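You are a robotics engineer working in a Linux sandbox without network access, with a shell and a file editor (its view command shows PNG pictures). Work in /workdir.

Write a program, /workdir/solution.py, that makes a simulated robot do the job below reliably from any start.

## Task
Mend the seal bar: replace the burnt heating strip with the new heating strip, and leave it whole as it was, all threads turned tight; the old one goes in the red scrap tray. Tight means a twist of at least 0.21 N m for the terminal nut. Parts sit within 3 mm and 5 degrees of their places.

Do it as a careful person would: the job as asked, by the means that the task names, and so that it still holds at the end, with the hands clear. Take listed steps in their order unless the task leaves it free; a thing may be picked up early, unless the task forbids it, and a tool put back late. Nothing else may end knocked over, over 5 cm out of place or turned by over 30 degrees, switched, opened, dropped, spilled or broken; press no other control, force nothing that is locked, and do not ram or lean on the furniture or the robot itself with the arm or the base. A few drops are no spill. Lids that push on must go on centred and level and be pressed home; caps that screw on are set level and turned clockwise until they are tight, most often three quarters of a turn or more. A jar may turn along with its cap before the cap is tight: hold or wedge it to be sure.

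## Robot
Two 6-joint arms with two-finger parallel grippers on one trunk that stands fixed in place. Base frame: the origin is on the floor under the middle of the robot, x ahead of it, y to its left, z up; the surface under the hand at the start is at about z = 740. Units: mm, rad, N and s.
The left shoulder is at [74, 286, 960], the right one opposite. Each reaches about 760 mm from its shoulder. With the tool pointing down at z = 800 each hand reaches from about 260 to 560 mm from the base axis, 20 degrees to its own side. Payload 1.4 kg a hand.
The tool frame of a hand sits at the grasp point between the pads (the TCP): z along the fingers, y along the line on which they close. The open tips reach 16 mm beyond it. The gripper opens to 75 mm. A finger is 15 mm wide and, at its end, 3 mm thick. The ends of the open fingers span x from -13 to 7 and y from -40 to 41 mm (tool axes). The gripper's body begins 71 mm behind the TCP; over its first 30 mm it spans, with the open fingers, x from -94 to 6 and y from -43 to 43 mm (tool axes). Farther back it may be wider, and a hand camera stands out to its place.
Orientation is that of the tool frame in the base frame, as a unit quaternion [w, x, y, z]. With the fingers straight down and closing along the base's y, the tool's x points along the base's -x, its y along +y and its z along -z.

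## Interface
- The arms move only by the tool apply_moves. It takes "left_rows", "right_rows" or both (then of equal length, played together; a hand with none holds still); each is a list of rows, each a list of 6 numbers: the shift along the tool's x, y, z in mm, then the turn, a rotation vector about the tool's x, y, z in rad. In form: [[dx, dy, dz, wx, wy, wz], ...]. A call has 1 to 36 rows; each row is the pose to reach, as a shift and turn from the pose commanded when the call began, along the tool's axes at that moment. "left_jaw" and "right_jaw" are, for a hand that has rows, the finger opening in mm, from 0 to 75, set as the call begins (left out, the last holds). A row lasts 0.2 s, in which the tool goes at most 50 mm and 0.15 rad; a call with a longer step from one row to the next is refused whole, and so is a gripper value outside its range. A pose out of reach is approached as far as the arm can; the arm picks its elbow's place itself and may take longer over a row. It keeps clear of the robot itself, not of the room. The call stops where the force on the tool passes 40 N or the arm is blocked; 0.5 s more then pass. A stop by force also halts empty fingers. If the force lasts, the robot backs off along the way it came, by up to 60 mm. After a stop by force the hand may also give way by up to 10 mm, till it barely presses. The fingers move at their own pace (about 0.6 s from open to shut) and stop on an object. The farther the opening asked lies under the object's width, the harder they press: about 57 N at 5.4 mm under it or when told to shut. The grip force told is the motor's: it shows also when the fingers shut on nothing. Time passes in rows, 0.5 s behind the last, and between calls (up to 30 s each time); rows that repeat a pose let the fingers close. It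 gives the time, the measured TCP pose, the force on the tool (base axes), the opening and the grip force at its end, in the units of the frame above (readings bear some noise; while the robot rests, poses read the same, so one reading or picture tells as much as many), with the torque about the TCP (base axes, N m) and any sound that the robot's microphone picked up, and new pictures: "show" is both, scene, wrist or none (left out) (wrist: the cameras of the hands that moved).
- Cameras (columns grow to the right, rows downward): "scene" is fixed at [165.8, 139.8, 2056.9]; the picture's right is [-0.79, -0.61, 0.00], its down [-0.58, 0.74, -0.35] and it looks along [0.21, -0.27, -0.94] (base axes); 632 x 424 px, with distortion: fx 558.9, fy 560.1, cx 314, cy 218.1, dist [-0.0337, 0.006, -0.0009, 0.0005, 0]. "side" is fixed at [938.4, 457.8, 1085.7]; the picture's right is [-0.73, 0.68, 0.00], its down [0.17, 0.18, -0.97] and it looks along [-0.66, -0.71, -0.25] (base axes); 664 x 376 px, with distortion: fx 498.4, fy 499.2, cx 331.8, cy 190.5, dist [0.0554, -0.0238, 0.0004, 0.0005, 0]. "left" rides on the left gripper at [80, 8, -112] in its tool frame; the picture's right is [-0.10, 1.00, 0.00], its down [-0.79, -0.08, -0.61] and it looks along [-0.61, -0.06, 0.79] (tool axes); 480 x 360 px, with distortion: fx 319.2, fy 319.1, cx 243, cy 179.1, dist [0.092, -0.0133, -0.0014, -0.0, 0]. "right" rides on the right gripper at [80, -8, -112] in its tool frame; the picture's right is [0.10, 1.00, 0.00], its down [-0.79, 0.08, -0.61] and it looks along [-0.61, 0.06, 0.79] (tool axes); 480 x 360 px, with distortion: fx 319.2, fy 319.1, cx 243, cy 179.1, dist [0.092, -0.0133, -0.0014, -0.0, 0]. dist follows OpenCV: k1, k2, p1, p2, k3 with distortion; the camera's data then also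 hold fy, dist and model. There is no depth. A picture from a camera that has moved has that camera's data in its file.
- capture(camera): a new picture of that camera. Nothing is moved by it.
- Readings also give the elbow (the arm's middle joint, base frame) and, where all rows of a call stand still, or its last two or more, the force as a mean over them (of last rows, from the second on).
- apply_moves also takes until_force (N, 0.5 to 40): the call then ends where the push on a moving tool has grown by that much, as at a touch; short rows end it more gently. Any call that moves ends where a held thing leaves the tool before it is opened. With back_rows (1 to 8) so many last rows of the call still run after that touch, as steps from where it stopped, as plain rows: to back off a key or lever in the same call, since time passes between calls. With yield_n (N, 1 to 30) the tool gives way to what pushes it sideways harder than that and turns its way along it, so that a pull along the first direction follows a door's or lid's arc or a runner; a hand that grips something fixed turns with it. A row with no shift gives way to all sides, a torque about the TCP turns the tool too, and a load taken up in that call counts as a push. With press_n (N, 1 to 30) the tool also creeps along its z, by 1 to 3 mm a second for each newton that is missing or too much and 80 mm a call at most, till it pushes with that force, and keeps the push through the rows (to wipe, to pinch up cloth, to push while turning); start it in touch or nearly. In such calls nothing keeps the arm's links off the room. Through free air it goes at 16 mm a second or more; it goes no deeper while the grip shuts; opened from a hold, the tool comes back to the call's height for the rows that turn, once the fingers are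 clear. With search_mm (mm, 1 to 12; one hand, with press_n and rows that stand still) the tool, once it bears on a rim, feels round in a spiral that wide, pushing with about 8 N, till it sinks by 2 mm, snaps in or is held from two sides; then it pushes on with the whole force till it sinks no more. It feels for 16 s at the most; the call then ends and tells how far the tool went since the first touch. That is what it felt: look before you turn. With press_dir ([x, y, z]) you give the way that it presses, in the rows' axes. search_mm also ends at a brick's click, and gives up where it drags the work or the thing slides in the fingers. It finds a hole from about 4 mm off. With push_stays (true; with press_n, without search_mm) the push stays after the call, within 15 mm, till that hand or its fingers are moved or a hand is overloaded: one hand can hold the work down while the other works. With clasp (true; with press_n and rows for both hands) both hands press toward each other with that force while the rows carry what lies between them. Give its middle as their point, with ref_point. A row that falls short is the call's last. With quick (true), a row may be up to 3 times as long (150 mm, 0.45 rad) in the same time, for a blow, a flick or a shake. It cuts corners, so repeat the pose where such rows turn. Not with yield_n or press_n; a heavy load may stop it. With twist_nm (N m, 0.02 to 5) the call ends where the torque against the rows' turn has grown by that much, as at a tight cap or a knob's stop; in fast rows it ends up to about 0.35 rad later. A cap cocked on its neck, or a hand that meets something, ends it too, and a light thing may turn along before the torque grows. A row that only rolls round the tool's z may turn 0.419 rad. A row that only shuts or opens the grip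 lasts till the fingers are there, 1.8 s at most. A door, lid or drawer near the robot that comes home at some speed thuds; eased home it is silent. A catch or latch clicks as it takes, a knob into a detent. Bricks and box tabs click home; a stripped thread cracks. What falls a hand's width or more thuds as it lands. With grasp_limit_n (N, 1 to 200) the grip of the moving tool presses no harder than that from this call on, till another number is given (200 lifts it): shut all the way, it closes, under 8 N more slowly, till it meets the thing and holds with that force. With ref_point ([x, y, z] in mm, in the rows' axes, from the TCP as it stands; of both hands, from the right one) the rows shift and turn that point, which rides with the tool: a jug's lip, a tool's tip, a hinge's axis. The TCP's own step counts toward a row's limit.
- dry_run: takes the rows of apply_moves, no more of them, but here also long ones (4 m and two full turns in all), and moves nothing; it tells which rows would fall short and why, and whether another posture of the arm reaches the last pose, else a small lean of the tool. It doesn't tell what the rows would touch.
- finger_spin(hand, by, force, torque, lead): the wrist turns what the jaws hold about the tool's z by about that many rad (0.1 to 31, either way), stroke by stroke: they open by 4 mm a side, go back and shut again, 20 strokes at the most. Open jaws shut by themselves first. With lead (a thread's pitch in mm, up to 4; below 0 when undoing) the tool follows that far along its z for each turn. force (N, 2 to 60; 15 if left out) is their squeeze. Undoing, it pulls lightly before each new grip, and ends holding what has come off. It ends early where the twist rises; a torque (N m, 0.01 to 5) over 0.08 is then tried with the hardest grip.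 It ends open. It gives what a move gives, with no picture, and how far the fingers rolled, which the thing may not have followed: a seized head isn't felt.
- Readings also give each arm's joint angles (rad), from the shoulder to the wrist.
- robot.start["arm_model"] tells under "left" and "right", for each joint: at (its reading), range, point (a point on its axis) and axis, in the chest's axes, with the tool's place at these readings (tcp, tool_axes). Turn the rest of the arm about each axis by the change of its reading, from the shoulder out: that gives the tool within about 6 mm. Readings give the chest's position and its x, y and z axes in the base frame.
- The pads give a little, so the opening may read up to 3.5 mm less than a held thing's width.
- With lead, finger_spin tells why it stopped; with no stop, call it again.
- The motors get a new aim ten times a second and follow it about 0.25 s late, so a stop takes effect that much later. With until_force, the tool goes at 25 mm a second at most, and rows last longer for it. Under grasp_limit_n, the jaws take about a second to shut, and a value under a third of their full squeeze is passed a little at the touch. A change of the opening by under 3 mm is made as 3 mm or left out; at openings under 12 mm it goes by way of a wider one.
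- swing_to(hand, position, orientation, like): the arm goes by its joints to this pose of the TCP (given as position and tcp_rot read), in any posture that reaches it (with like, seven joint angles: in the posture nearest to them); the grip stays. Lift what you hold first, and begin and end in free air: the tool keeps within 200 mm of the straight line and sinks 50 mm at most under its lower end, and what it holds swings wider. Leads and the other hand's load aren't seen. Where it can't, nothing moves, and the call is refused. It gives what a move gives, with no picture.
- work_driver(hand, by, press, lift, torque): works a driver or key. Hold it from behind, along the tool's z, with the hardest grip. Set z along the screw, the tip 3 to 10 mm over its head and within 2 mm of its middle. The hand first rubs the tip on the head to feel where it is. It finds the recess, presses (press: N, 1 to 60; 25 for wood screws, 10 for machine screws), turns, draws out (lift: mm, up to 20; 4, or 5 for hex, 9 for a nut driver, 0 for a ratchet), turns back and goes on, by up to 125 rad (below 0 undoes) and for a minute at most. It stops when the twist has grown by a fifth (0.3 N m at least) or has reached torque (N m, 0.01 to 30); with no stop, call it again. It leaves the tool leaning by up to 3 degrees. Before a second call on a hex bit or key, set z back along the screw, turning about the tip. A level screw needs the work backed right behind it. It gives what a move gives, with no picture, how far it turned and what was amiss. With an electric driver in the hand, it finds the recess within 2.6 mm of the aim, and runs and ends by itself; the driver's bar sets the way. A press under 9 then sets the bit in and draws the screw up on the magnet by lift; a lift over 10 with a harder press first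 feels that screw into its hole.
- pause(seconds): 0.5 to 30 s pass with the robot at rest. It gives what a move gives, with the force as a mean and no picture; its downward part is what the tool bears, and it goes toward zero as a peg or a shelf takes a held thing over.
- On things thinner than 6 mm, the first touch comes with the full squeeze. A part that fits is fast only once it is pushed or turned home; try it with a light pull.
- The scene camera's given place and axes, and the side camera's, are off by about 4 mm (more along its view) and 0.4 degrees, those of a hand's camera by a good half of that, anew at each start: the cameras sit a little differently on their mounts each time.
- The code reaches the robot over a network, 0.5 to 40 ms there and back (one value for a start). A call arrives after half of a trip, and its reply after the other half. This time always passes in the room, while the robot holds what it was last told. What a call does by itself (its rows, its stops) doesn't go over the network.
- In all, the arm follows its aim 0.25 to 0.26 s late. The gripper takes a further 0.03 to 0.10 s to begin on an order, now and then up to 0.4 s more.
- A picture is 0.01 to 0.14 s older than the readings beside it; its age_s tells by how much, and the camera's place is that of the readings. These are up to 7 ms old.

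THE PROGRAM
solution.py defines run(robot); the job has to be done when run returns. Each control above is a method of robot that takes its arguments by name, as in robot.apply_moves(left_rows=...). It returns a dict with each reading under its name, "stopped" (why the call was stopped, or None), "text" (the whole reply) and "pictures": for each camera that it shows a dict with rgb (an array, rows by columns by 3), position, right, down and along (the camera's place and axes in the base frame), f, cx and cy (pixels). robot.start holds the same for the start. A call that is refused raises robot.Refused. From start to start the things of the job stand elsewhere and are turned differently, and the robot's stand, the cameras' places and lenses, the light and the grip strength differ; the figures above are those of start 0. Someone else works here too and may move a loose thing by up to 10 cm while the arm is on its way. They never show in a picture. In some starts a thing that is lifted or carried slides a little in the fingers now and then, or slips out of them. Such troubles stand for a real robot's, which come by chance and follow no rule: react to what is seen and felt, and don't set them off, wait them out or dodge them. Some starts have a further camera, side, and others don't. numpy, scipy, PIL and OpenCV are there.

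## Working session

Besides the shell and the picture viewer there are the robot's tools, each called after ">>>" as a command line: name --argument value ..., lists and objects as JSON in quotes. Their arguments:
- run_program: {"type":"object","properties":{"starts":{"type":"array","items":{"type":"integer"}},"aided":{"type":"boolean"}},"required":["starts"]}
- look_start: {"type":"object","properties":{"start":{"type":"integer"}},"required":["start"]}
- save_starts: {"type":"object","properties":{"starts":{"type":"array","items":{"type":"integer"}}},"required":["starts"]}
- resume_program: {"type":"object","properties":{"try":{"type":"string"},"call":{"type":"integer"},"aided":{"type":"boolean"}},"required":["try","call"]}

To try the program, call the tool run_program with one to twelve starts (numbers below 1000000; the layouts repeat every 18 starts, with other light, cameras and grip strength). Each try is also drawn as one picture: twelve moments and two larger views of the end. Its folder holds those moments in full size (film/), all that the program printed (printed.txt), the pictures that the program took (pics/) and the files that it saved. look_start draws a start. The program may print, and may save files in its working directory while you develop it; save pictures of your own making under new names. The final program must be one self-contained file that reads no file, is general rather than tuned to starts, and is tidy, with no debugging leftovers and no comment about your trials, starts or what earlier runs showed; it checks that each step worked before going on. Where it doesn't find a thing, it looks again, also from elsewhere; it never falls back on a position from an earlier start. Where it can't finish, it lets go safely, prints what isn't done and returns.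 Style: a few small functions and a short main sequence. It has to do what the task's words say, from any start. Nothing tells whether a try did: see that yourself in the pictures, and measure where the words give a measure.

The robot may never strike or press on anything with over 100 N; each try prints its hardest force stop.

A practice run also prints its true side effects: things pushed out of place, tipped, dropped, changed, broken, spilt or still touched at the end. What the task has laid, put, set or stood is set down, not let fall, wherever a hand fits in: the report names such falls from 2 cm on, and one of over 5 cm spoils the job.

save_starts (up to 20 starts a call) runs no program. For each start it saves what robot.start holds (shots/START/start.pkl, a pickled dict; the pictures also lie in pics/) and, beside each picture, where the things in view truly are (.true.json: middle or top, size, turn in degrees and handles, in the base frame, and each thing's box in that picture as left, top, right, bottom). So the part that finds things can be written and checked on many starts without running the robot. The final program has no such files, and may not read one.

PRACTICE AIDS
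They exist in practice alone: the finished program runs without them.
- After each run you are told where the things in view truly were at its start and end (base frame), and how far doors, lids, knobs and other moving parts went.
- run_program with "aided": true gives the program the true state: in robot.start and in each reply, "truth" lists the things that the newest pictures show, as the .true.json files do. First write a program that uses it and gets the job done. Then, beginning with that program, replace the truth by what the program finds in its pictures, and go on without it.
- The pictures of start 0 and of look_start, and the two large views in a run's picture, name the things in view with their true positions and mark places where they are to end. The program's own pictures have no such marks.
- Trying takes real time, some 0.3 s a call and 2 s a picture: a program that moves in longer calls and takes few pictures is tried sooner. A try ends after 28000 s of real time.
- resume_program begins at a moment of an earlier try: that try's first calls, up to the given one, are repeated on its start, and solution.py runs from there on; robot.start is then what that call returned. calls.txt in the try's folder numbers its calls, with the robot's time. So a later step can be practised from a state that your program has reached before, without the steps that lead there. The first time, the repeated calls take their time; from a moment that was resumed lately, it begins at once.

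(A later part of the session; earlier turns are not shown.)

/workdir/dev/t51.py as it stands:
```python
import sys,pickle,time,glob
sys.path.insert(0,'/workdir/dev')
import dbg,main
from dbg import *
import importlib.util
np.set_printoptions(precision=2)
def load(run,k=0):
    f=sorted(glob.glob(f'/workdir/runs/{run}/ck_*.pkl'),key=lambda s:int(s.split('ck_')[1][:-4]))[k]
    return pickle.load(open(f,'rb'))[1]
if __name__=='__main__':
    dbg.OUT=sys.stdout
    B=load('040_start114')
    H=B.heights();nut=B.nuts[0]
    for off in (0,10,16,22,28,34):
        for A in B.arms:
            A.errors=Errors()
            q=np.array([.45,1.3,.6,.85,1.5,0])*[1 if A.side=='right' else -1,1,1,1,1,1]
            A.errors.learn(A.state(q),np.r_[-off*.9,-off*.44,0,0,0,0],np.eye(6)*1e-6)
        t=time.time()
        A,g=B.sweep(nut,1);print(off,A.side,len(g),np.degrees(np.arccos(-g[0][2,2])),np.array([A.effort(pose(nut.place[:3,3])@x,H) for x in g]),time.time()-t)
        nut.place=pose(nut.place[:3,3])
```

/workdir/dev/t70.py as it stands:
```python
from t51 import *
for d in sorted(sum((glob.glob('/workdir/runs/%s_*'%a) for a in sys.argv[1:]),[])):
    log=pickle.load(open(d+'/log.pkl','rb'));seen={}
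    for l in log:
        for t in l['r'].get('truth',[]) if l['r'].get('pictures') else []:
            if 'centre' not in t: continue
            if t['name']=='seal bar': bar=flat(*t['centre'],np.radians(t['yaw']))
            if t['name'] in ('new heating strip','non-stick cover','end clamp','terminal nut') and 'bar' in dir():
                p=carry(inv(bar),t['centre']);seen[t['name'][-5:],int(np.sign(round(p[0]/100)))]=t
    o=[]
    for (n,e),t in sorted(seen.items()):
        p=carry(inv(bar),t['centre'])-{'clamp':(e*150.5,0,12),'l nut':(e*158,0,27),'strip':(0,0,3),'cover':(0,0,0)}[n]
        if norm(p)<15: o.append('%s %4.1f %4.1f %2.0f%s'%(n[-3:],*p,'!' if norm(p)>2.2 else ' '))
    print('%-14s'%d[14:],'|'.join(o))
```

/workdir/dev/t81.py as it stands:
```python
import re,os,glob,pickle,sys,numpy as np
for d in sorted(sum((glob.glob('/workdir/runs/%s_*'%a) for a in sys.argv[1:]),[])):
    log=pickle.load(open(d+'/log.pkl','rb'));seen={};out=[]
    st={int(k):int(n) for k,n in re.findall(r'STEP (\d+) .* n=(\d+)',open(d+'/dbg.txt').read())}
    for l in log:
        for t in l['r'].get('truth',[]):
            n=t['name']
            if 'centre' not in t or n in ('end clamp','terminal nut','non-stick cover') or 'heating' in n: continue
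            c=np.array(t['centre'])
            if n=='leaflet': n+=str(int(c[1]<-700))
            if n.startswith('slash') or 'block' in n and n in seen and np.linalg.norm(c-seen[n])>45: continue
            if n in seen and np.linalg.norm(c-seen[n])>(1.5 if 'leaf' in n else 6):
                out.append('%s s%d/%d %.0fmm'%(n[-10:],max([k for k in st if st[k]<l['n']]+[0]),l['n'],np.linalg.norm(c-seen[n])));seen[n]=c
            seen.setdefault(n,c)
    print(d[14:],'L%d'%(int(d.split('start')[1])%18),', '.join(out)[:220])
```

>>> run_program --starts '[541,542,543,544,547,548,549,551,552,555,556,510]' --aided true

```text
start 541: the program ran to its end; ended at 1374 s after 575 calls; force stops 0; side effects: none; picture: runs/054_start541/film.png
truly, at the start (base frame, mm): new heating strip middle [451.0, -179.0, 756.0], turned -130.0 degrees; non-stick cover middle [439.0, -64.0, 775.0], turned -135.0 degrees; end clamp middle [546.0, 42.0, 787.0], turned -135.0 degrees; end clamp middle [333.0, -171.0, 787.0], turned 45.0 degrees; terminal nut middle [551.0, 47.0, 802.0], turned -135.0 degrees; terminal nut middle [327.0, -176.0, 802.0], turned -135.0 degrees; scrap top [342.0, 28.0, 744.0], turned -135.0 degrees; seal bar middle [439.0, -64.0, 775.0], turned -135.0 degrees; red scrap tray middle [342.0, 28.0, 752.0], turned -135.0 degrees; strip rest middle [470.0, -195.0, 747.0], turned -130.0 degrees; figure six type block middle [81.0, -361.0, 761.0], turned -135.0 degrees; figure eight type block middle [128.0, -408.0, 761.0], turned -135.0 degrees; leaflet middle [641.0, -307.0, 873.0], turned -131.0 degrees; figure seven type block middle [175.0, -455.0, 761.0], turned -135.0 degrees; type tray middle [87.0, -402.0, 746.0], turned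 -135.0 degrees
truly, at the end (base frame, mm): new heating strip middle [439.0, -65.0, 778.0], turned -135.0 degrees; non-stick cover middle [438.0, -65.0, 775.0], turned -135.0 degrees; end clamp middle [545.0, 42.0, 787.0], turned -137.0 degrees; end clamp middle [332.0, -171.0, 787.0], turned 46.0 degrees; terminal nut middle [551.0, 47.0, 802.0], turned 142.0 degrees; terminal nut middle [327.0, -176.0, 802.0], turned 139.0 degrees; burnt heating strip middle [345.0, 27.0, 746.0], turned -136.0 degrees; scrap top [342.0, 28.0, 744.0], turned -135.0 degrees; figure two type block middle [93.0, -443.0, 761.0], turned -135.0 degrees; figure four type block middle [139.0, -490.0, 761.0], turned -135.0 degrees; figure eight type block middle [128.0, -408.0, 761.0], turned -135.0 degrees; figure seven type block middle [175.0, -455.0, 761.0], turned -135.0 degrees; figure six type block middle [81.0, -361.0, 761.0], turned -135.0 degrees; type tray middle [87.0, -402.0, 746.0], turned -135.0 degrees; type holder middle [-98.0, -588.0, 761.0], turned -135.0 degrees; clamp frame middle [4.0, -690.0, 750.0], turned -135.0 degrees
the cover is not midway between the studs
the cover is not midway between the studs
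the end clamp does not go down
the end clamp does not go down

start 542: the program ran to its end; ended at 1232 s after 479 calls; force stops 0; side effects: none; picture: runs/054_start542/film.png
truly, at the start (base frame, mm): new heating strip middle [434.0, -194.0, 756.0], turned -136.0 degrees; non-stick cover middle [368.0, -135.0, 775.0], turned -135.0 degrees; end clamp middle [475.0, -29.0, 787.0], turned -135.0 degrees; end clamp middle [262.0, -242.0, 787.0], turned 45.0 degrees; terminal nut middle [480.0, -23.0, 802.0], turned -135.0 degrees; terminal nut middle [257.0, -247.0, 802.0], turned -135.0 degrees; scrap top [300.0, -38.0, 744.0], turned -140.0 degrees; seal bar middle [368.0, -135.0, 775.0], turned -135.0 degrees; red scrap tray middle [300.0, -38.0, 752.0], turned -140.0 degrees; strip rest middle [452.0, -212.0, 747.0], turned -136.0 degrees; leaflet middle [638.0, -306.0, 873.0], turned -145.0 degrees; figure eight type block middle [57.0, -479.0, 761.0], turned -135.0 degrees; figure seven type block middle [104.0, -525.0, 761.0], turned -135.0 degrees; type tray middle [16.0, -473.0, 746.0], turned -135.0 degrees; figure two type block middle [22.0, -514.0, 761.0], turned -135.0 degrees; figure four type block middle [68.0, -561.0, 761.0], turned -135.0 degrees
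truly, at the end (base frame, mm): new heating strip middle [368.0, -136.0, 778.0], turned -135.0 degrees; non-stick cover middle [368.0, -135.0, 775.0], turned -135.0 degrees; end clamp middle [475.0, -29.0, 787.0], turned -135.0 degrees; end clamp middle [262.0, -243.0, 787.0], turned 45.0 degrees; terminal nut middle [480.0, -24.0, 802.0], turned 167.0 degrees; terminal nut middle [256.0, -248.0, 802.0], turned 57.0 degrees; burnt heating strip middle [300.0, -36.0, 746.0], turned -140.0 degrees; scrap top [296.0, -35.0, 744.0], turned -139.0 degrees; figure seven type block middle [104.0, -525.0, 761.0], turned -135.0 degrees; figure eight type block middle [57.0, -479.0, 761.0], turned -135.0 degrees; figure four type block middle [68.0, -561.0, 761.0], turned -135.0 degrees; figure two type block middle [22.0, -514.0, 761.0], turned -135.0 degrees; type tray middle [16.0, -473.0, 746.0], turned -135.0 degrees; type holder middle [-169.0, -658.0, 761.0], turned -135.0 degrees; clamp frame middle [-67.0, -761.0, 750.0], turned -135.0 degrees; red scrap tray middle [296.0, -35.0, 752.0], turned -139.0 degrees

start 543: the program ran to its end; ended at 1161 s after 452 calls; force stops 0; side effects: none; picture: runs/054_start543/film.png
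truly, at the start (base frame, mm): new heating strip middle [423.0, -275.0, 756.0], turned -139.0 degrees; non-stick cover middle [368.0, -206.0, 775.0], turned -135.0 degrees; end clamp middle [475.0, -99.0, 787.0], turned -135.0 degrees; end clamp middle [262.0, -312.0, 787.0], turned 45.0 degrees; terminal nut middle [480.0, -94.0, 802.0], turned -135.0 degrees; terminal nut middle [257.0, -318.0, 802.0], turned -135.0 degrees; burnt heating strip middle [368.0, -206.0, 778.0], turned -135.0 degrees; scrap top [294.0, -117.0, 744.0], turned -142.0 degrees; red scrap tray middle [294.0, -117.0, 752.0], turned -142.0 degrees; strip rest middle [440.0, -294.0, 747.0], turned -139.0 degrees; seal bar middle [368.0, -206.0, 775.0], turned -135.0 degrees; leaflet middle [584.0, -421.0, 873.0], turned -137.0 degrees; figure four type block middle [68.0, -631.0, 761.0], turned -135.0 degrees; type tray middle [16.0, -544.0, 746.0], turned -135.0 degrees
truly, at the end (base frame, mm): new heating strip middle [369.0, -206.0, 778.0], turned -135.0 degrees; non-stick cover middle [368.0, -206.0, 775.0], turned -135.0 degrees; end clamp middle [476.0, -100.0, 787.0], turned -135.0 degrees; end clamp middle [262.0, -313.0, 787.0], turned 44.0 degrees; terminal nut middle [480.0, -95.0, 802.0], turned 137.0 degrees; terminal nut middle [256.0, -317.0, 802.0], turned 111.0 degrees; burnt heating strip middle [297.0, -117.0, 746.0], turned -143.0 degrees; scrap top [296.0, -120.0, 744.0], turned -143.0 degrees; figure eight type block middle [57.0, -549.0, 761.0], turned -135.0 degrees; figure six type block middle [10.0, -503.0, 761.0], turned -135.0 degrees; figure seven type block middle [104.0, -596.0, 761.0], turned -135.0 degrees; figure two type block middle [22.0, -585.0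, 761.0], turned -135.0 degrees; slash type block middle [-25.0, -538.0, 761.0], turned -135.0 degrees; type tray middle [16.0, -544.0, 746.0], turned -135.0 degrees; figure four type block middle [68.0, -631.0, 761.0], turned -135.0 degrees; slash type block middle [-72.0, -491.0, 761.0], turned -135.0 degrees

start 544: the program ran to its end; ended at 1188 s after 485 calls; force stops 0; side effects: none; picture: runs/054_start544/film.png
truly, at the start (base frame, mm): new heating strip middle [443.0, -176.0, 756.0], turned -134.0 degrees; non-stick cover middle [368.0, -135.0, 775.0], turned -135.0 degrees; end clamp middle [475.0, -29.0, 787.0], turned -135.0 degrees; end clamp middle [262.0, -242.0, 787.0], turned 45.0 degrees; terminal nut middle [480.0, -23.0, 802.0], turned -135.0 degrees; terminal nut middle [257.0, -247.0, 802.0], turned -135.0 degrees; burnt heating strip middle [368.0, -135.0, 778.0], turned -135.0 degrees; scrap top [215.0, -108.0, 744.0], turned -142.0 degrees; seal bar middle [368.0, -135.0, 775.0], turned -135.0 degrees; strip rest middle [461.0, -194.0, 747.0], turned -134.0 degrees; leaflet middle [606.0, -345.0, 873.0], turned -132.0 degrees; red scrap tray middle [215.0, -108.0, 752.0], turned -142.0 degrees; figure seven type block middle [104.0, -525.0, 761.0], turned -135.0 degrees; figure eight type block middle [57.0, -479.0, 761.0], turned -135.0 degrees; type tray middle [16.0, -473.0, 746.0], turned -135.0 degrees
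truly, at the end (base frame, mm): new heating strip middle [368.0, -135.0, 778.0], turned -135.0 degrees; non-stick cover middle [368.0, -135.0, 775.0], turned -135.0 degrees; end clamp middle [475.0, -28.0, 787.0], turned -136.0 degrees; end clamp middle [262.0, -241.0, 787.0], turned 45.0 degrees; terminal nut middle [480.0, -24.0, 802.0], turned 167.0 degrees; terminal nut middle [256.0, -247.0, 802.0], turned 167.0 degrees; burnt heating strip middle [215.0, -110.0, 746.0], turned -142.0 degrees; scrap top [214.0, -106.0, 744.0], turned -142.0 degrees; figure eight type block middle [57.0, -479.0, 761.0], turned -135.0 degrees; figure seven type block middle [104.0, -525.0, 761.0], turned -135.0 degrees; figure two type block middle [22.0, -514.0, 761.0], turned -135.0 degrees; figure four type block middle [68.0, -561.0, 761.0], turned -135.0 degrees; type tray middle [16.0, -473.0, 746.0], turned -135.0 degrees; type holder middle [-169.0, -658.0, 761.0], turned -135.0 degrees; clamp frame middle [-67.0, -761.0, 750.0], turned -135.0 degrees; leaflet middle [74.0, -901.0, 873.0], turned -135.0 degrees

start 547: the program ran to its end; ended at 1170 s after 452 calls; force stops 0; side effects: none; picture: runs/054_start547/film.png
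truly, at the start (base frame, mm): new heating strip middle [416.0, -196.0, 756.0], turned -134.0 degrees; non-stick cover middle [368.0, -135.0, 775.0], turned -135.0 degrees; end clamp middle [475.0, -29.0, 787.0], turned -135.0 degrees; end clamp middle [262.0, -241.0, 787.0], turned 45.0 degrees; terminal nut middle [480.0, -23.0, 802.0], turned -135.0 degrees; terminal nut middle [257.0, -247.0, 802.0], turned -135.0 degrees; scrap top [362.0, 19.0, 744.0], turned -142.0 degrees; seal bar middle [368.0, -135.0, 775.0], turned -135.0 degrees; strip rest middle [434.0, -214.0, 747.0], turned -134.0 degrees; leaflet middle [622.0, -306.0, 873.0], turned -130.0 degrees; red scrap tray middle [362.0, 19.0, 752.0], turned -142.0 degrees; figure eight type block middle [57.0, -479.0, 761.0], turned -135.0 degrees; figure seven type block middle [104.0, -525.0, 761.0], turned -135.0 degrees; type tray middle [16.0, -473.0, 746.0], turned -135.0 degrees
truly, at the end (base frame, mm): new heating strip middle [368.0, -135.0, 778.0], turned -135.0 degrees; non-stick cover middle [369.0, -134.0, 775.0], turned -135.0 degrees; end clamp middle [475.0, -29.0, 787.0], turned -134.0 degrees; end clamp middle [261.0, -242.0, 787.0], turned 45.0 degrees; terminal nut middle [480.0, -24.0, 802.0], turned -126.0 degrees; terminal nut middle [256.0, -247.0, 802.0], turned -175.0 degrees; burnt heating strip middle [364.0, 19.0, 746.0], turned -142.0 degrees; scrap top [362.0, 19.0, 744.0], turned -142.0 degrees; figure eight type block middle [57.0, -479.0, 761.0], turned -135.0 degrees; figure seven type block middle [104.0, -525.0, 761.0], turned -135.0 degrees; figure two type block middle [22.0, -514.0, 761.0], turned -135.0 degrees; figure four type block middle [69.0, -561.0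, 761.0], turned -135.0 degrees; type tray middle [16.0, -473.0, 746.0], turned -135.0 degrees; frame nut middle [-155.0, -460.0, 748.0], turned 45.0 degrees; red scrap tray middle [362.0, 19.0, 752.0], turned -142.0 degrees; type holder middle [-169.0, -658.0, 761.0], turned -135.0 degrees

start 548: the program ran to its end; ended at 1251 s after 503 calls; force stops 0; side effects: none; picture: runs/054_start548/film.png
truly, at the start (base frame, mm): new heating strip middle [470.0, -163.0, 756.0], turned -134.0 degrees; non-stick cover middle [439.0, -64.0, 775.0], turned -135.0 degrees; end clamp middle [546.0, 42.0, 787.0], turned -135.0 degrees; end clamp middle [333.0, -171.0, 787.0], turned 45.0 degrees; terminal nut middle [551.0, 47.0, 802.0], turned -135.0 degrees; terminal nut middle [327.0, -176.0, 802.0], turned -135.0 degrees; scrap top [409.0, 74.0, 744.0], turned -138.0 degrees; seal bar middle [439.0, -64.0, 775.0], turned -135.0 degrees; strip rest middle [488.0, -181.0, 747.0], turned -134.0 degrees; leaflet middle [662.0, -247.0, 873.0], turned -134.0 degrees; red scrap tray middle [409.0, 74.0, 752.0], turned -138.0 degrees; figure seven type block middle [175.0, -455.0, 761.0], turned -135.0 degrees; type tray middle [87.0, -402.0, 746.0], turned -135.0 degrees; figure four type block middle [139.0, -490.0, 761.0], turned -135.0 degrees
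truly, at the end (base frame, mm): new heating strip middle [438.0, -65.0, 778.0], turned -135.0 degrees; non-stick cover middle [439.0, -64.0, 775.0], turned -135.0 degrees; end clamp middle [545.0, 42.0, 787.0], turned -136.0 degrees; end clamp middle [332.0, -172.0, 787.0], turned 45.0 degrees; terminal nut middle [551.0, 47.0, 802.0], turned 135.0 degrees; terminal nut middle [327.0, -176.0, 802.0], turned 81.0 degrees; burnt heating strip middle [411.0, 71.0, 746.0], turned -138.0 degrees; scrap top [412.0, 72.0, 744.0], turned -137.0 degrees; figure two type block middle [93.0, -443.0, 761.0], turned -135.0 degrees; figure four type block middle [139.0, -490.0, 761.0], turned -135.0 degrees; figure seven type block middle [175.0, -455.0, 761.0], turned -135.0 degrees; type tray middle [87.0, -402.0, 746.0], turned -135.0 degrees; type holder middle [-98.0, -588.0, 761.0], turned -135.0 degrees; clamp frame middle [4.0, -690.0, 750.0], turned -135.0 degrees; red scrap tray middle [412.0, 72.0, 752.0], turned -137.0 degrees; leaflet middle [145.0, -831.0, 873.0], turned -135.0 degrees
the end clamp is not seen at its place

start 549: the program ran to its end; ended at 1154 s after 463 calls; force stops 0; side effects: none; picture: runs/054_start549/film.png
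truly, at the start (base frame, mm): new heating strip middle [503.0, -250.0, 756.0], turned -136.0 degrees; non-stick cover middle [368.0, -206.0, 775.0], turned -135.0 degrees; end clamp middle [475.0, -99.0, 787.0], turned -135.0 degrees; end clamp middle [262.0, -312.0, 787.0], turned 45.0 degrees; terminal nut middle [480.0, -94.0, 802.0], turned -135.0 degrees; terminal nut middle [257.0, -318.0, 802.0], turned -135.0 degrees; scrap top [343.0, -47.0, 744.0], turned -142.0 degrees; seal bar middle [368.0, -206.0, 775.0], turned -135.0 degrees; red scrap tray middle [343.0, -47.0, 752.0], turned -142.0 degrees; strip rest middle [520.0, -267.0, 747.0], turned -136.0 degrees; figure eight type block middle [57.0, -549.0, 761.0], turned -135.0 degrees; figure seven type block middle [104.0, -596.0, 761.0], turned -135.0 degrees; leaflet middle [673.0, -358.0, 873.0], turned -136.0 degrees; type tray middle [16.0, -544.0, 746.0], turned -135.0 degrees; figure four type block middle [68.0, -631.0, 761.0], turned -135.0 degrees
truly, at the end (base frame, mm): new heating strip middle [369.0, -206.0, 778.0], turned -135.0 degrees; non-stick cover middle [369.0, -207.0, 775.0], turned -135.0 degrees; end clamp middle [475.0, -100.0, 787.0], turned -136.0 degrees; end clamp middle [263.0, -313.0, 787.0], turned 42.0 degrees; terminal nut middle [480.0, -95.0, 802.0], turned -135.0 degrees; terminal nut middle [257.0, -318.0, 802.0], turned 146.0 degrees; burnt heating strip middle [341.0, -51.0, 746.0], turned -143.0 degrees; scrap top [343.0, -47.0, 744.0], turned -143.0 degrees; figure eight type block middle [57.0, -549.0, 761.0], turned -135.0 degrees; figure six type block middle [10.0, -503.0, 761.0], turned -135.0 degrees; figure seven type block middle [104.0,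 -596.0, 761.0], turned -135.0 degrees; figure two type block middle [22.0, -585.0, 761.0], turned -135.0 degrees; slash type block middle [-25.0, -538.0, 761.0], turned -135.0 degrees; type tray middle [16.0, -544.0, 746.0], turned -135.0 degrees; figure four type block middle [68.0, -631.0, 761.0], turned -135.0 degrees; frame nut middle [-155.0, -531.0, 748.0], turned 45.0 degrees
stopped in row 11 (right hand): the held thing left the tool; the commanded pose is now the measured one

start 551: the program ran to its end; ended at 1382 s after 549 calls; force stops 0; side effects: none; picture: runs/054_start551/film.png
truly, at the start (base frame, mm): new heating strip middle [492.0, -128.0, 756.0], turned -137.0 degrees; non-stick cover middle [439.0, -64.0, 775.0], turned -135.0 degrees; end clamp middle [546.0, 42.0, 787.0], turned -135.0 degrees; end clamp middle [333.0, -171.0, 787.0], turned 45.0 degrees; terminal nut middle [551.0, 47.0, 802.0], turned -135.0 degrees; terminal nut middle [327.0, -176.0, 802.0], turned -135.0 degrees; burnt heating strip middle [439.0, -64.0, 778.0], turned -135.0 degrees; scrap top [276.0, -32.0, 744.0], turned -132.0 degrees; red scrap tray middle [276.0, -32.0, 752.0], turned -132.0 degrees; seal bar middle [439.0, -64.0, 775.0], turned -135.0 degrees; strip rest middle [509.0, -146.0, 747.0], turned -137.0 degrees; leaflet middle [626.0, -280.0, 873.0], turned -133.0 degrees; figure seven type block middle [175.0, -455.0, 761.0], turned -135.0 degrees; type tray middle [87.0, -402.0, 746.0], turned -135.0 degrees; figure four type block middle [139.0, -490.0, 761.0], turned -135.0 degrees
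truly, at the end (base frame, mm): new heating strip middle [439.0, -64.0, 778.0], turned -135.0 degrees; non-stick cover middle [439.0, -64.0, 775.0], turned -135.0 degrees; end clamp middle [546.0, 42.0, 787.0], turned -136.0 degrees; end clamp middle [332.0, -171.0, 787.0], turned 44.0 degrees; terminal nut middle [551.0, 47.0, 802.0], turned 157.0 degrees; terminal nut middle [327.0, -176.0, 802.0], turned 149.0 degrees; burnt heating strip middle [276.0, -32.0, 746.0], turned -132.0 degrees; scrap top [272.0, -28.0, 744.0], turned -131.0 degrees; figure four type block middle [139.0, -490.0, 761.0], turned -135.0 degrees; figure seven type block middle [175.0, -455.0, 761.0], turned -135.0 degrees; type tray middle [87.0, -402.0, 746.0], turned -135.0 degrees; type holder middle [-98.0, -588.0, 761.0], turned -135.0 degrees; clamp frame middle [4.0, -690.0, 750.0], turned -135.0 degrees; leaflet middle [145.0, -831.0, 873.0], turned -135.0 degrees; red scrap tray middle [272.0, -28.0, 752.0], turned -131.0 degrees
the terminal nut is not seen at its place
the terminal nut is not seen at its place

start 552: the program ran to its end; ended at 1259 s after 504 calls; force stops 0; side effects: none; picture: runs/054_start552/film.png
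truly, at the start (base frame, mm): new heating strip middle [603.0, 47.0, 756.0], turned -78.0 degrees; non-stick cover middle [506.0, -35.0, 775.0], turned -90.0 degrees; end clamp middle [506.0, 115.0, 787.0], turned -90.0 degrees; end clamp middle [506.0, -185.0, 787.0], turned 90.0 degrees; terminal nut middle [506.0, 123.0, 802.0], turned -90.0 degrees; terminal nut middle [506.0, -193.0, 802.0], turned -90.0 degrees; burnt heating strip middle [506.0, -35.0, 778.0], turned -90.0 degrees; scrap top [370.0, -81.0, 744.0], turned -90.0 degrees; red scrap tray middle [370.0, -81.0, 752.0], turned -90.0 degrees; seal bar middle [506.0, -35.0, 775.0], turned -90.0 degrees; strip rest middle [628.0, 52.0, 747.0], turned -78.0 degrees
truly, at the end (base frame, mm): new heating strip middle [506.0, -35.0, 778.0], turned -90.0 degrees; non-stick cover middle [506.0, -36.0, 775.0], turned -90.0 degrees; end clamp middle [505.0, 116.0, 787.0], turned -90.0 degrees; end clamp middle [506.0, -186.0, 787.0], turned 89.0 degrees; terminal nut middle [505.0, 123.0, 802.0], turned -150.0 degrees; terminal nut middle [505.0, -193.0, 802.0], turned -148.0 degrees; burnt heating strip middle [369.0, -85.0, 746.0], turned -90.0 degrees; scrap top [370.0, -81.0, 744.0], turned -90.0 degrees; dash type block middle [397.0, -498.0, 761.0], turned -90.0 degrees; slash type block middle [397.0, -548.0, 761.0], turned -90.0 degrees; frame nut middle [366.0, -635.0, 748.0], turned 90.0 degrees; figure six type block middle [463.0, -498.0, 761.0], turned -90.0 degrees
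the clamp has turned under the nut

start 555: the program ran to its end; ended at 1184 s after 485 calls; force stops 0; side effects: none; picture: runs/054_start555/film.png
truly, at the start (base frame, mm): new heating strip middle [596.0, -240.0, 756.0], turned -127.0 degrees; non-stick cover middle [474.0, -171.0, 775.0], turned -135.0 degrees; end clamp middle [581.0, -64.0, 787.0], turned -135.0 degrees; end clamp middle [368.0, -277.0, 787.0], turned 45.0 degrees; terminal nut middle [586.0, -59.0, 802.0], turned -135.0 degrees; terminal nut middle [363.0, -282.0, 802.0], turned -135.0 degrees; scrap top [456.0, -1.0, 744.0], turned -130.0 degrees; seal bar middle [474.0, -171.0, 775.0], turned -135.0 degrees; red scrap tray middle [456.0, -1.0, 752.0], turned -130.0 degrees; strip rest middle [616.0, -255.0, 747.0], turned -127.0 degrees; figure six type block middle [117.0, -467.0, 761.0], turned -135.0 degrees; figure eight type block middle [163.0, -514.0, 761.0], turned -135.0 degrees; dash type block middle [70.0, -421.0, 761.0], turned -135.0 degrees; figure seven type block middle [210.0, -561.0, 761.0], turned -135.0 degrees; type tray middle [122.0, -508.0, 746.0], turned -135.0 degrees; figure two type block middle [128.0, -549.0, 761.0], turned -135.0 degrees
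truly, at the end (base frame, mm): new heating strip middle [475.0, -171.0, 778.0], turned -135.0 degrees; non-stick cover middle [476.0, -171.0, 775.0], turned -135.0 degrees; end clamp middle [582.0, -64.0, 787.0], turned -135.0 degrees; end clamp middle [368.0, -278.0, 787.0], turned 45.0 degrees; terminal nut middle [586.0, -59.0, 802.0], turned 21.0 degrees; terminal nut middle [362.0, -282.0, 802.0], turned 171.0 degrees; burnt heating strip middle [459.0, -3.0, 746.0], turned -131.0 degrees; scrap top [458.0, -2.0, 744.0], turned -130.0 degrees; slash type block middle [81.0, -503.0, 761.0], turned -135.0 degrees; figure six type block middle [117.0, -467.0, 761.0], turned -135.0 degrees; figure two type block middle [128.0, -549.0, 761.0], turned -135.0 degrees; figure eight type block middle [163.0, -514.0, 761.0], turned -135.0 degrees; dash type block middle [70.0, -421.0, 761.0], turned -135.0 degrees; type tray middle [122.0, -508.0, 746.0], turned -135.0 degrees; figure four type block middle [175.0, -596.0, 761.0], turned -135.0 degrees; figure seven type block middle [210.0, -561.0, 761.0], turned -135.0 degrees

start 556: the program ran to its end; ended at 1188 s after 474 calls; force stops 0; side effects: none; picture: runs/054_start556/film.png
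truly, at the start (base frame, mm): new heating strip middle [479.0, -227.0, 756.0], turned -141.0 degrees; non-stick cover middle [368.0, -206.0, 775.0], turned -135.0 degrees; end clamp middle [475.0, -99.0, 787.0], turned -135.0 degrees; end clamp middle [262.0, -312.0, 787.0], turned 45.0 degrees; terminal nut middle [480.0, -94.0, 802.0], turned -135.0 degrees; terminal nut middle [257.0, -318.0, 802.0], turned -135.0 degrees; burnt heating strip middle [368.0, -206.0, 778.0], turned -135.0 degrees; scrap top [359.0, -60.0, 744.0], turned -137.0 degrees; seal bar middle [368.0, -206.0, 775.0], turned -135.0 degrees; red scrap tray middle [359.0, -60.0, 752.0], turned -137.0 degrees; strip rest middle [495.0, -247.0, 747.0], turned -141.0 degrees; leaflet middle [519.0, -480.0, 873.0], turned -136.0 degrees; figure eight type block middle [57.0, -549.0, 761.0], turned -135.0 degrees; figure six type block middle [10.0, -503.0, 761.0], turned -135.0 degrees; figure seven type block middle [104.0, -596.0, 761.0], turned -135.0 degrees
truly, at the end (base frame, mm): new heating strip middle [368.0, -205.0, 778.0], turned -135.0 degrees; non-stick cover middle [369.0, -205.0, 775.0], turned -135.0 degrees; end clamp middle [474.0, -98.0, 787.0], turned -136.0 degrees; end clamp middle [262.0, -312.0, 787.0], turned 45.0 degrees; terminal nut middle [480.0, -94.0, 802.0], turned 171.0 degrees; terminal nut middle [256.0, -317.0, 802.0], turned -173.0 degrees; burnt heating strip middle [361.0, -64.0, 746.0], turned -138.0 degrees; scrap top [361.0, -62.0, 744.0], turned -138.0 degrees; figure eight type block middle [57.0, -549.0, 761.0], turned -135.0 degrees; figure six type block middle [10.0, -503.0, 761.0], turned -135.0 degrees; figure two type block middle [22.0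, -585.0, 761.0], turned -135.0 degrees; slash type block middle [-25.0, -538.0, 761.0], turned -135.0 degrees; figure seven type block middle [104.0, -596.0, 761.0], turned -135.0 degrees; type tray middle [16.0, -544.0, 746.0], turned -135.0 degrees; figure four type block middle [68.0, -631.0, 761.0], turned -135.0 degrees; slash type block middle [-72.0, -491.0, 761.0], turned -135.0 degrees
the end clamp is not seen at its place

start 510: the program ran to its end; ended at 1234 s after 538 calls; force stops 0; side effects: none; picture: runs/054_start510/film.png
truly, at the start (base frame, mm): new heating strip middle [537.0, -245.0, 756.0], turned -132.0 degrees; non-stick cover middle [510.0, -135.0, 775.0], turned -135.0 degrees; end clamp middle [616.0, -29.0, 787.0], turned -135.0 degrees; end clamp middle [403.0, -242.0, 787.0], turned 45.0 degrees; terminal nut middle [622.0, -23.0, 802.0], turned -135.0 degrees; terminal nut middle [398.0, -247.0, 802.0], turned -135.0 degrees; scrap top [457.0, 7.0, 744.0], turned -137.0 degrees; seal bar middle [510.0, -135.0, 775.0], turned -135.0 degrees; dash type block middle [105.0, -385.0, 761.0], turned -135.0 degrees; strip rest middle [556.0, -261.0, 747.0], turned -132.0 degrees; figure eight type block middle [199.0, -479.0, 761.0], turned -135.0 degrees; type tray middle [158.0, -473.0, 746.0], turned -135.0 degrees; figure seven type block middle [245.0, -525.0, 761.0], turned -135.0 degrees; red scrap tray middle [457.0, 7.0, 752.0], turned -137.0 degrees; figure two type block middle [163.0, -514.0, 761.0], turned -135.0 degrees; figure four type block middle [210.0, -561.0, 761.0], turned -135.0 degrees
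truly, at the end (base frame, mm): new heating strip middle [510.0, -135.0, 778.0], turned -135.0 degrees; non-stick cover middle [510.0, -135.0, 775.0], turned -135.0 degrees; end clamp middle [617.0, -29.0, 787.0], turned -135.0 degrees; end clamp middle [403.0, -242.0, 787.0], turned 45.0 degrees; terminal nut middle [621.0, -24.0, 802.0], turned 82.0 degrees; terminal nut middle [397.0, -247.0, 802.0], turned 166.0 degrees; burnt heating strip middle [462.0, 8.0, 746.0], turned -137.0 degrees; scrap top [459.0, 8.0, 744.0], turned -137.0 degrees; slash type block middle [117.0, -467.0, 761.0], turned -135.0 degrees; figure two type block middle [163.0, -514.0, 761.0], turned -135.0 degrees; figure six type block middle [152.0, -432.0, 761.0], turned -135.0 degrees; figure eight type block middle [199.0, -479.0, 761.0], turned -135.0 degrees; dash type block middle [105.0, -385.0, 761.0], turned -135.0 degrees; type tray middle [158.0, -473.0, 746.0], turned -135.0 degrees; figure four type block middle [210.0, -561.0, 761.0], turned -135.0 degrees; figure seven type block middle [245.0, -525.0, 761.0], turned -135.0 degrees
```

```bash
cd /workdir/dev; python t81.py 054 2>&1 | cut -c1-250; python t80.py 054 2>&1 | cut -c1-200; python t70.py 054 2>&1 | cut -c1-220; for r in ../runs/054_*; do echo $r; awk '/^STEP/{k=$2} /MISHAP/{print k,$0}' $r/dbg.txt | cut -c1-170; done
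```

```text
054_start510 L6 
054_start541 L1 seal bar s9/338 8mm, seal bar s9/339 8mm
054_start542 L2 
054_start543 L3 
054_start544 L4 
054_start547 L7 
054_start548 L8 
054_start549 L9 
054_start551 L11 
054_start552 L12 
054_start555 L15 
054_start556 L16 
054_start510 L 6 [760.0, -387.0] 200 137 130  90 106  85  97 127  85  93 132 141 200 134 188 []
054_start541 L 1 [641.0, -307.0] 200 187 151  72  88  53  74 103  52  64 102 190 189 154 169 []
054_start542 L 2 [638.0, -306.0] 185 137  65  74  63  71  96  69  93  72  63 168 141  64 130 []
054_start543 L 3 [584.0, -421.0] 186 155  63  77  69  56  71  95  53 185  71 170 132  32 149 []
054_start544 L 4 [606.0, -345.0] 194 136  63  82  73  73  88 116  72 193  73 197 140  68 174 []
054_start547 L 7 [622.0, -306.0] 200  62  78  45  60  70  87 119  71  48  95  68 129  88 168 []
054_start548 L 8 [662.0, -247.0] 200 175  61  81  85  29  46  76  31  42  84 174 176  50 137 []
054_start549 L 9 [673.0, -358.0] 200  95  61  70 117 127 105  77 128 110 125  95 195  57 171 []
054_start551 L11 [626.0, -280.0] 200 160  66  64  78  41  58  92  46  62 159 170 169  68 134 []
054_start552 L12 [841.0, -29.0] 200 200 200 145 167  99 114 143  99 148 191 200 199 200 200 []
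054_start555 L15 [731.0, -411.0] 200 128  68  89 103  35  67  80  37  89 107 132 161  64 193 []
054_start556 L16 [519.0, -480.0] 200  67  52  76  52  54  71  95  50 135  48  69 173  50 147 []
054_start510   amp -0.8  1.4  0 |amp  0.1  0.7  0 |ver -0.7  0.7  0 |nut  0.3  0.7  0 |nut  0.4 -0.0  0 |rip -0.7  0.7  0 
054_start541   amp  0.6  0.0  0 |amp  0.8  0.0  0 |ver  1.4  0.0  0 |nut  0.3  0.7  0 |nut  0.4 -0.0  0 |rip  0.7  0.7  0 
054_start542   amp -0.8  0.0  0 |amp  0.1  0.7  0 |ver -0.7 -0.7  0 |nut -0.4  0.0  0 |nut  0.4  0.0  0 |rip  0.0  0.0  0 
054_start543   amp -0.8  1.4  0 |amp  0.1  0.7  0 |ver  0.0 -0.0  0 |nut  0.3  0.7  0 |nut -0.3 -0.7  0 |rip -0.7  0.7  0 
054_start544   amp -1.5 -0.7  0 |amp -1.3 -0.7  0 |ver -0.7 -0.7  0 |ver -0.7 -0.7  0 |nut -0.4  0.0  0 |nut -0.3 -0.7  0 |rip -0.7 -0.7  0 
054_start547   amp -0.1  0.7  0 |amp  0.8  0.0  0 |ver -1.4  0.0  0 |nut  0.3  0.7  0 |nut  0.4  0.0  0 |rip  0.0  0.0  0 
054_start548   amp -0.1 -0.7  0 |amp  0.8 -0.0  0 |ver -0.7 -0.7  0 |ver -0.7 -0.7  0 |nut -0.4  0.0  0 |nut -0.3 -0.7  0 |rip  0.7 -0.7  0 
054_start549   amp -0.8 -0.0  0 |amp -1.3  0.7  0 |ver -0.7  0.7  0 |nut -0.4 -0.0  0 |nut -1.0 -0.0  0 |rip -1.4 -0.0  0 
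054_start551   amp -0.1  0.7  0 |amp  0.8  0.0  0 |ver  0.0  0.0  0 |ver  0.0  0.0  0 |nut  0.3  0.7  0 |nut  0.4 -0.0  0 |rip  0.0  0.0  0 
054_start552   amp -0.5  0.0  0 |amp  0.5  1.0  0 |ver  0.0  1.0  0 |ver  1.0  1.0  0 |nut  0.0  0.0  0 |nut  0.0  0.0  0 |rip  0.0  1.0  0 
054_start555   amp -1.5  0.7  0 |amp  0.1  0.7  0 |ver -1.4  1.4  0 |ver  0.0  0.0  0 |nut -0.4  0.0  0 |nut -0.3 -0.7  0 |rip -0.7  0.7  0 
054_start556   amp -0.1 -0.7  0 |amp  0.1  0.7  0 |ver -0.7  0.7  0 |ver  0.7  0.7  0 |nut  0.3  0.7  0 |nut  0.4 -0.0  0 |rip  0.0 -0.0  0 
../runs/054_start510
../runs/054_start541
8   MISHAP 263 the cover is not midway between the studs thread<transfer<refit<persist
8   MISHAP 288 the cover is not midway between the studs thread<transfer<refit<persist
9   MISHAP 337 the end clamp does not go down descend<thread<transfer<refit<persist
9   MISHAP 364 the end clamp does not go down descend<thread<transfer<refit<persist
../runs/054_start542
../runs/054_start543
../runs/054_start544
../runs/054_start547
../runs/054_start548
9   MISHAP 276 the end clamp is not seen at its place pin<look<approach
9   MISHAP 286 neither arm can move the end clamp plan<cost<refit<persist
../runs/054_start549
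7   MISHAP 218 stopped in row 11 (right hand): the held thing left the tool; the commanded pose is now the measured one move<rise<take
../runs/054_start551
1   MISHAP 74 the terminal nut is not seen at its place pin<look<let_go
1   MISHAP 86 the terminal nut is not seen at its place pin<examine<track_down<retrieve<transfer
1   MISHAP 97 the terminal nut is not seen at its place pin<examine<track_down<retrieve<transfer
1   MISHAP 106 the terminal nut is not seen at its place pin<examine<track_down<retrieve<transfer
1   MISHAP 113 the terminal nut is not seen at its place pin<look<approach
../runs/054_start552
14   MISHAP 461 the clamp has turned under the nut tighten<persist
../runs/054_start555
../runs/054_start556
9   MISHAP 269 the end clamp is not seen at its place pin<look<approach
```

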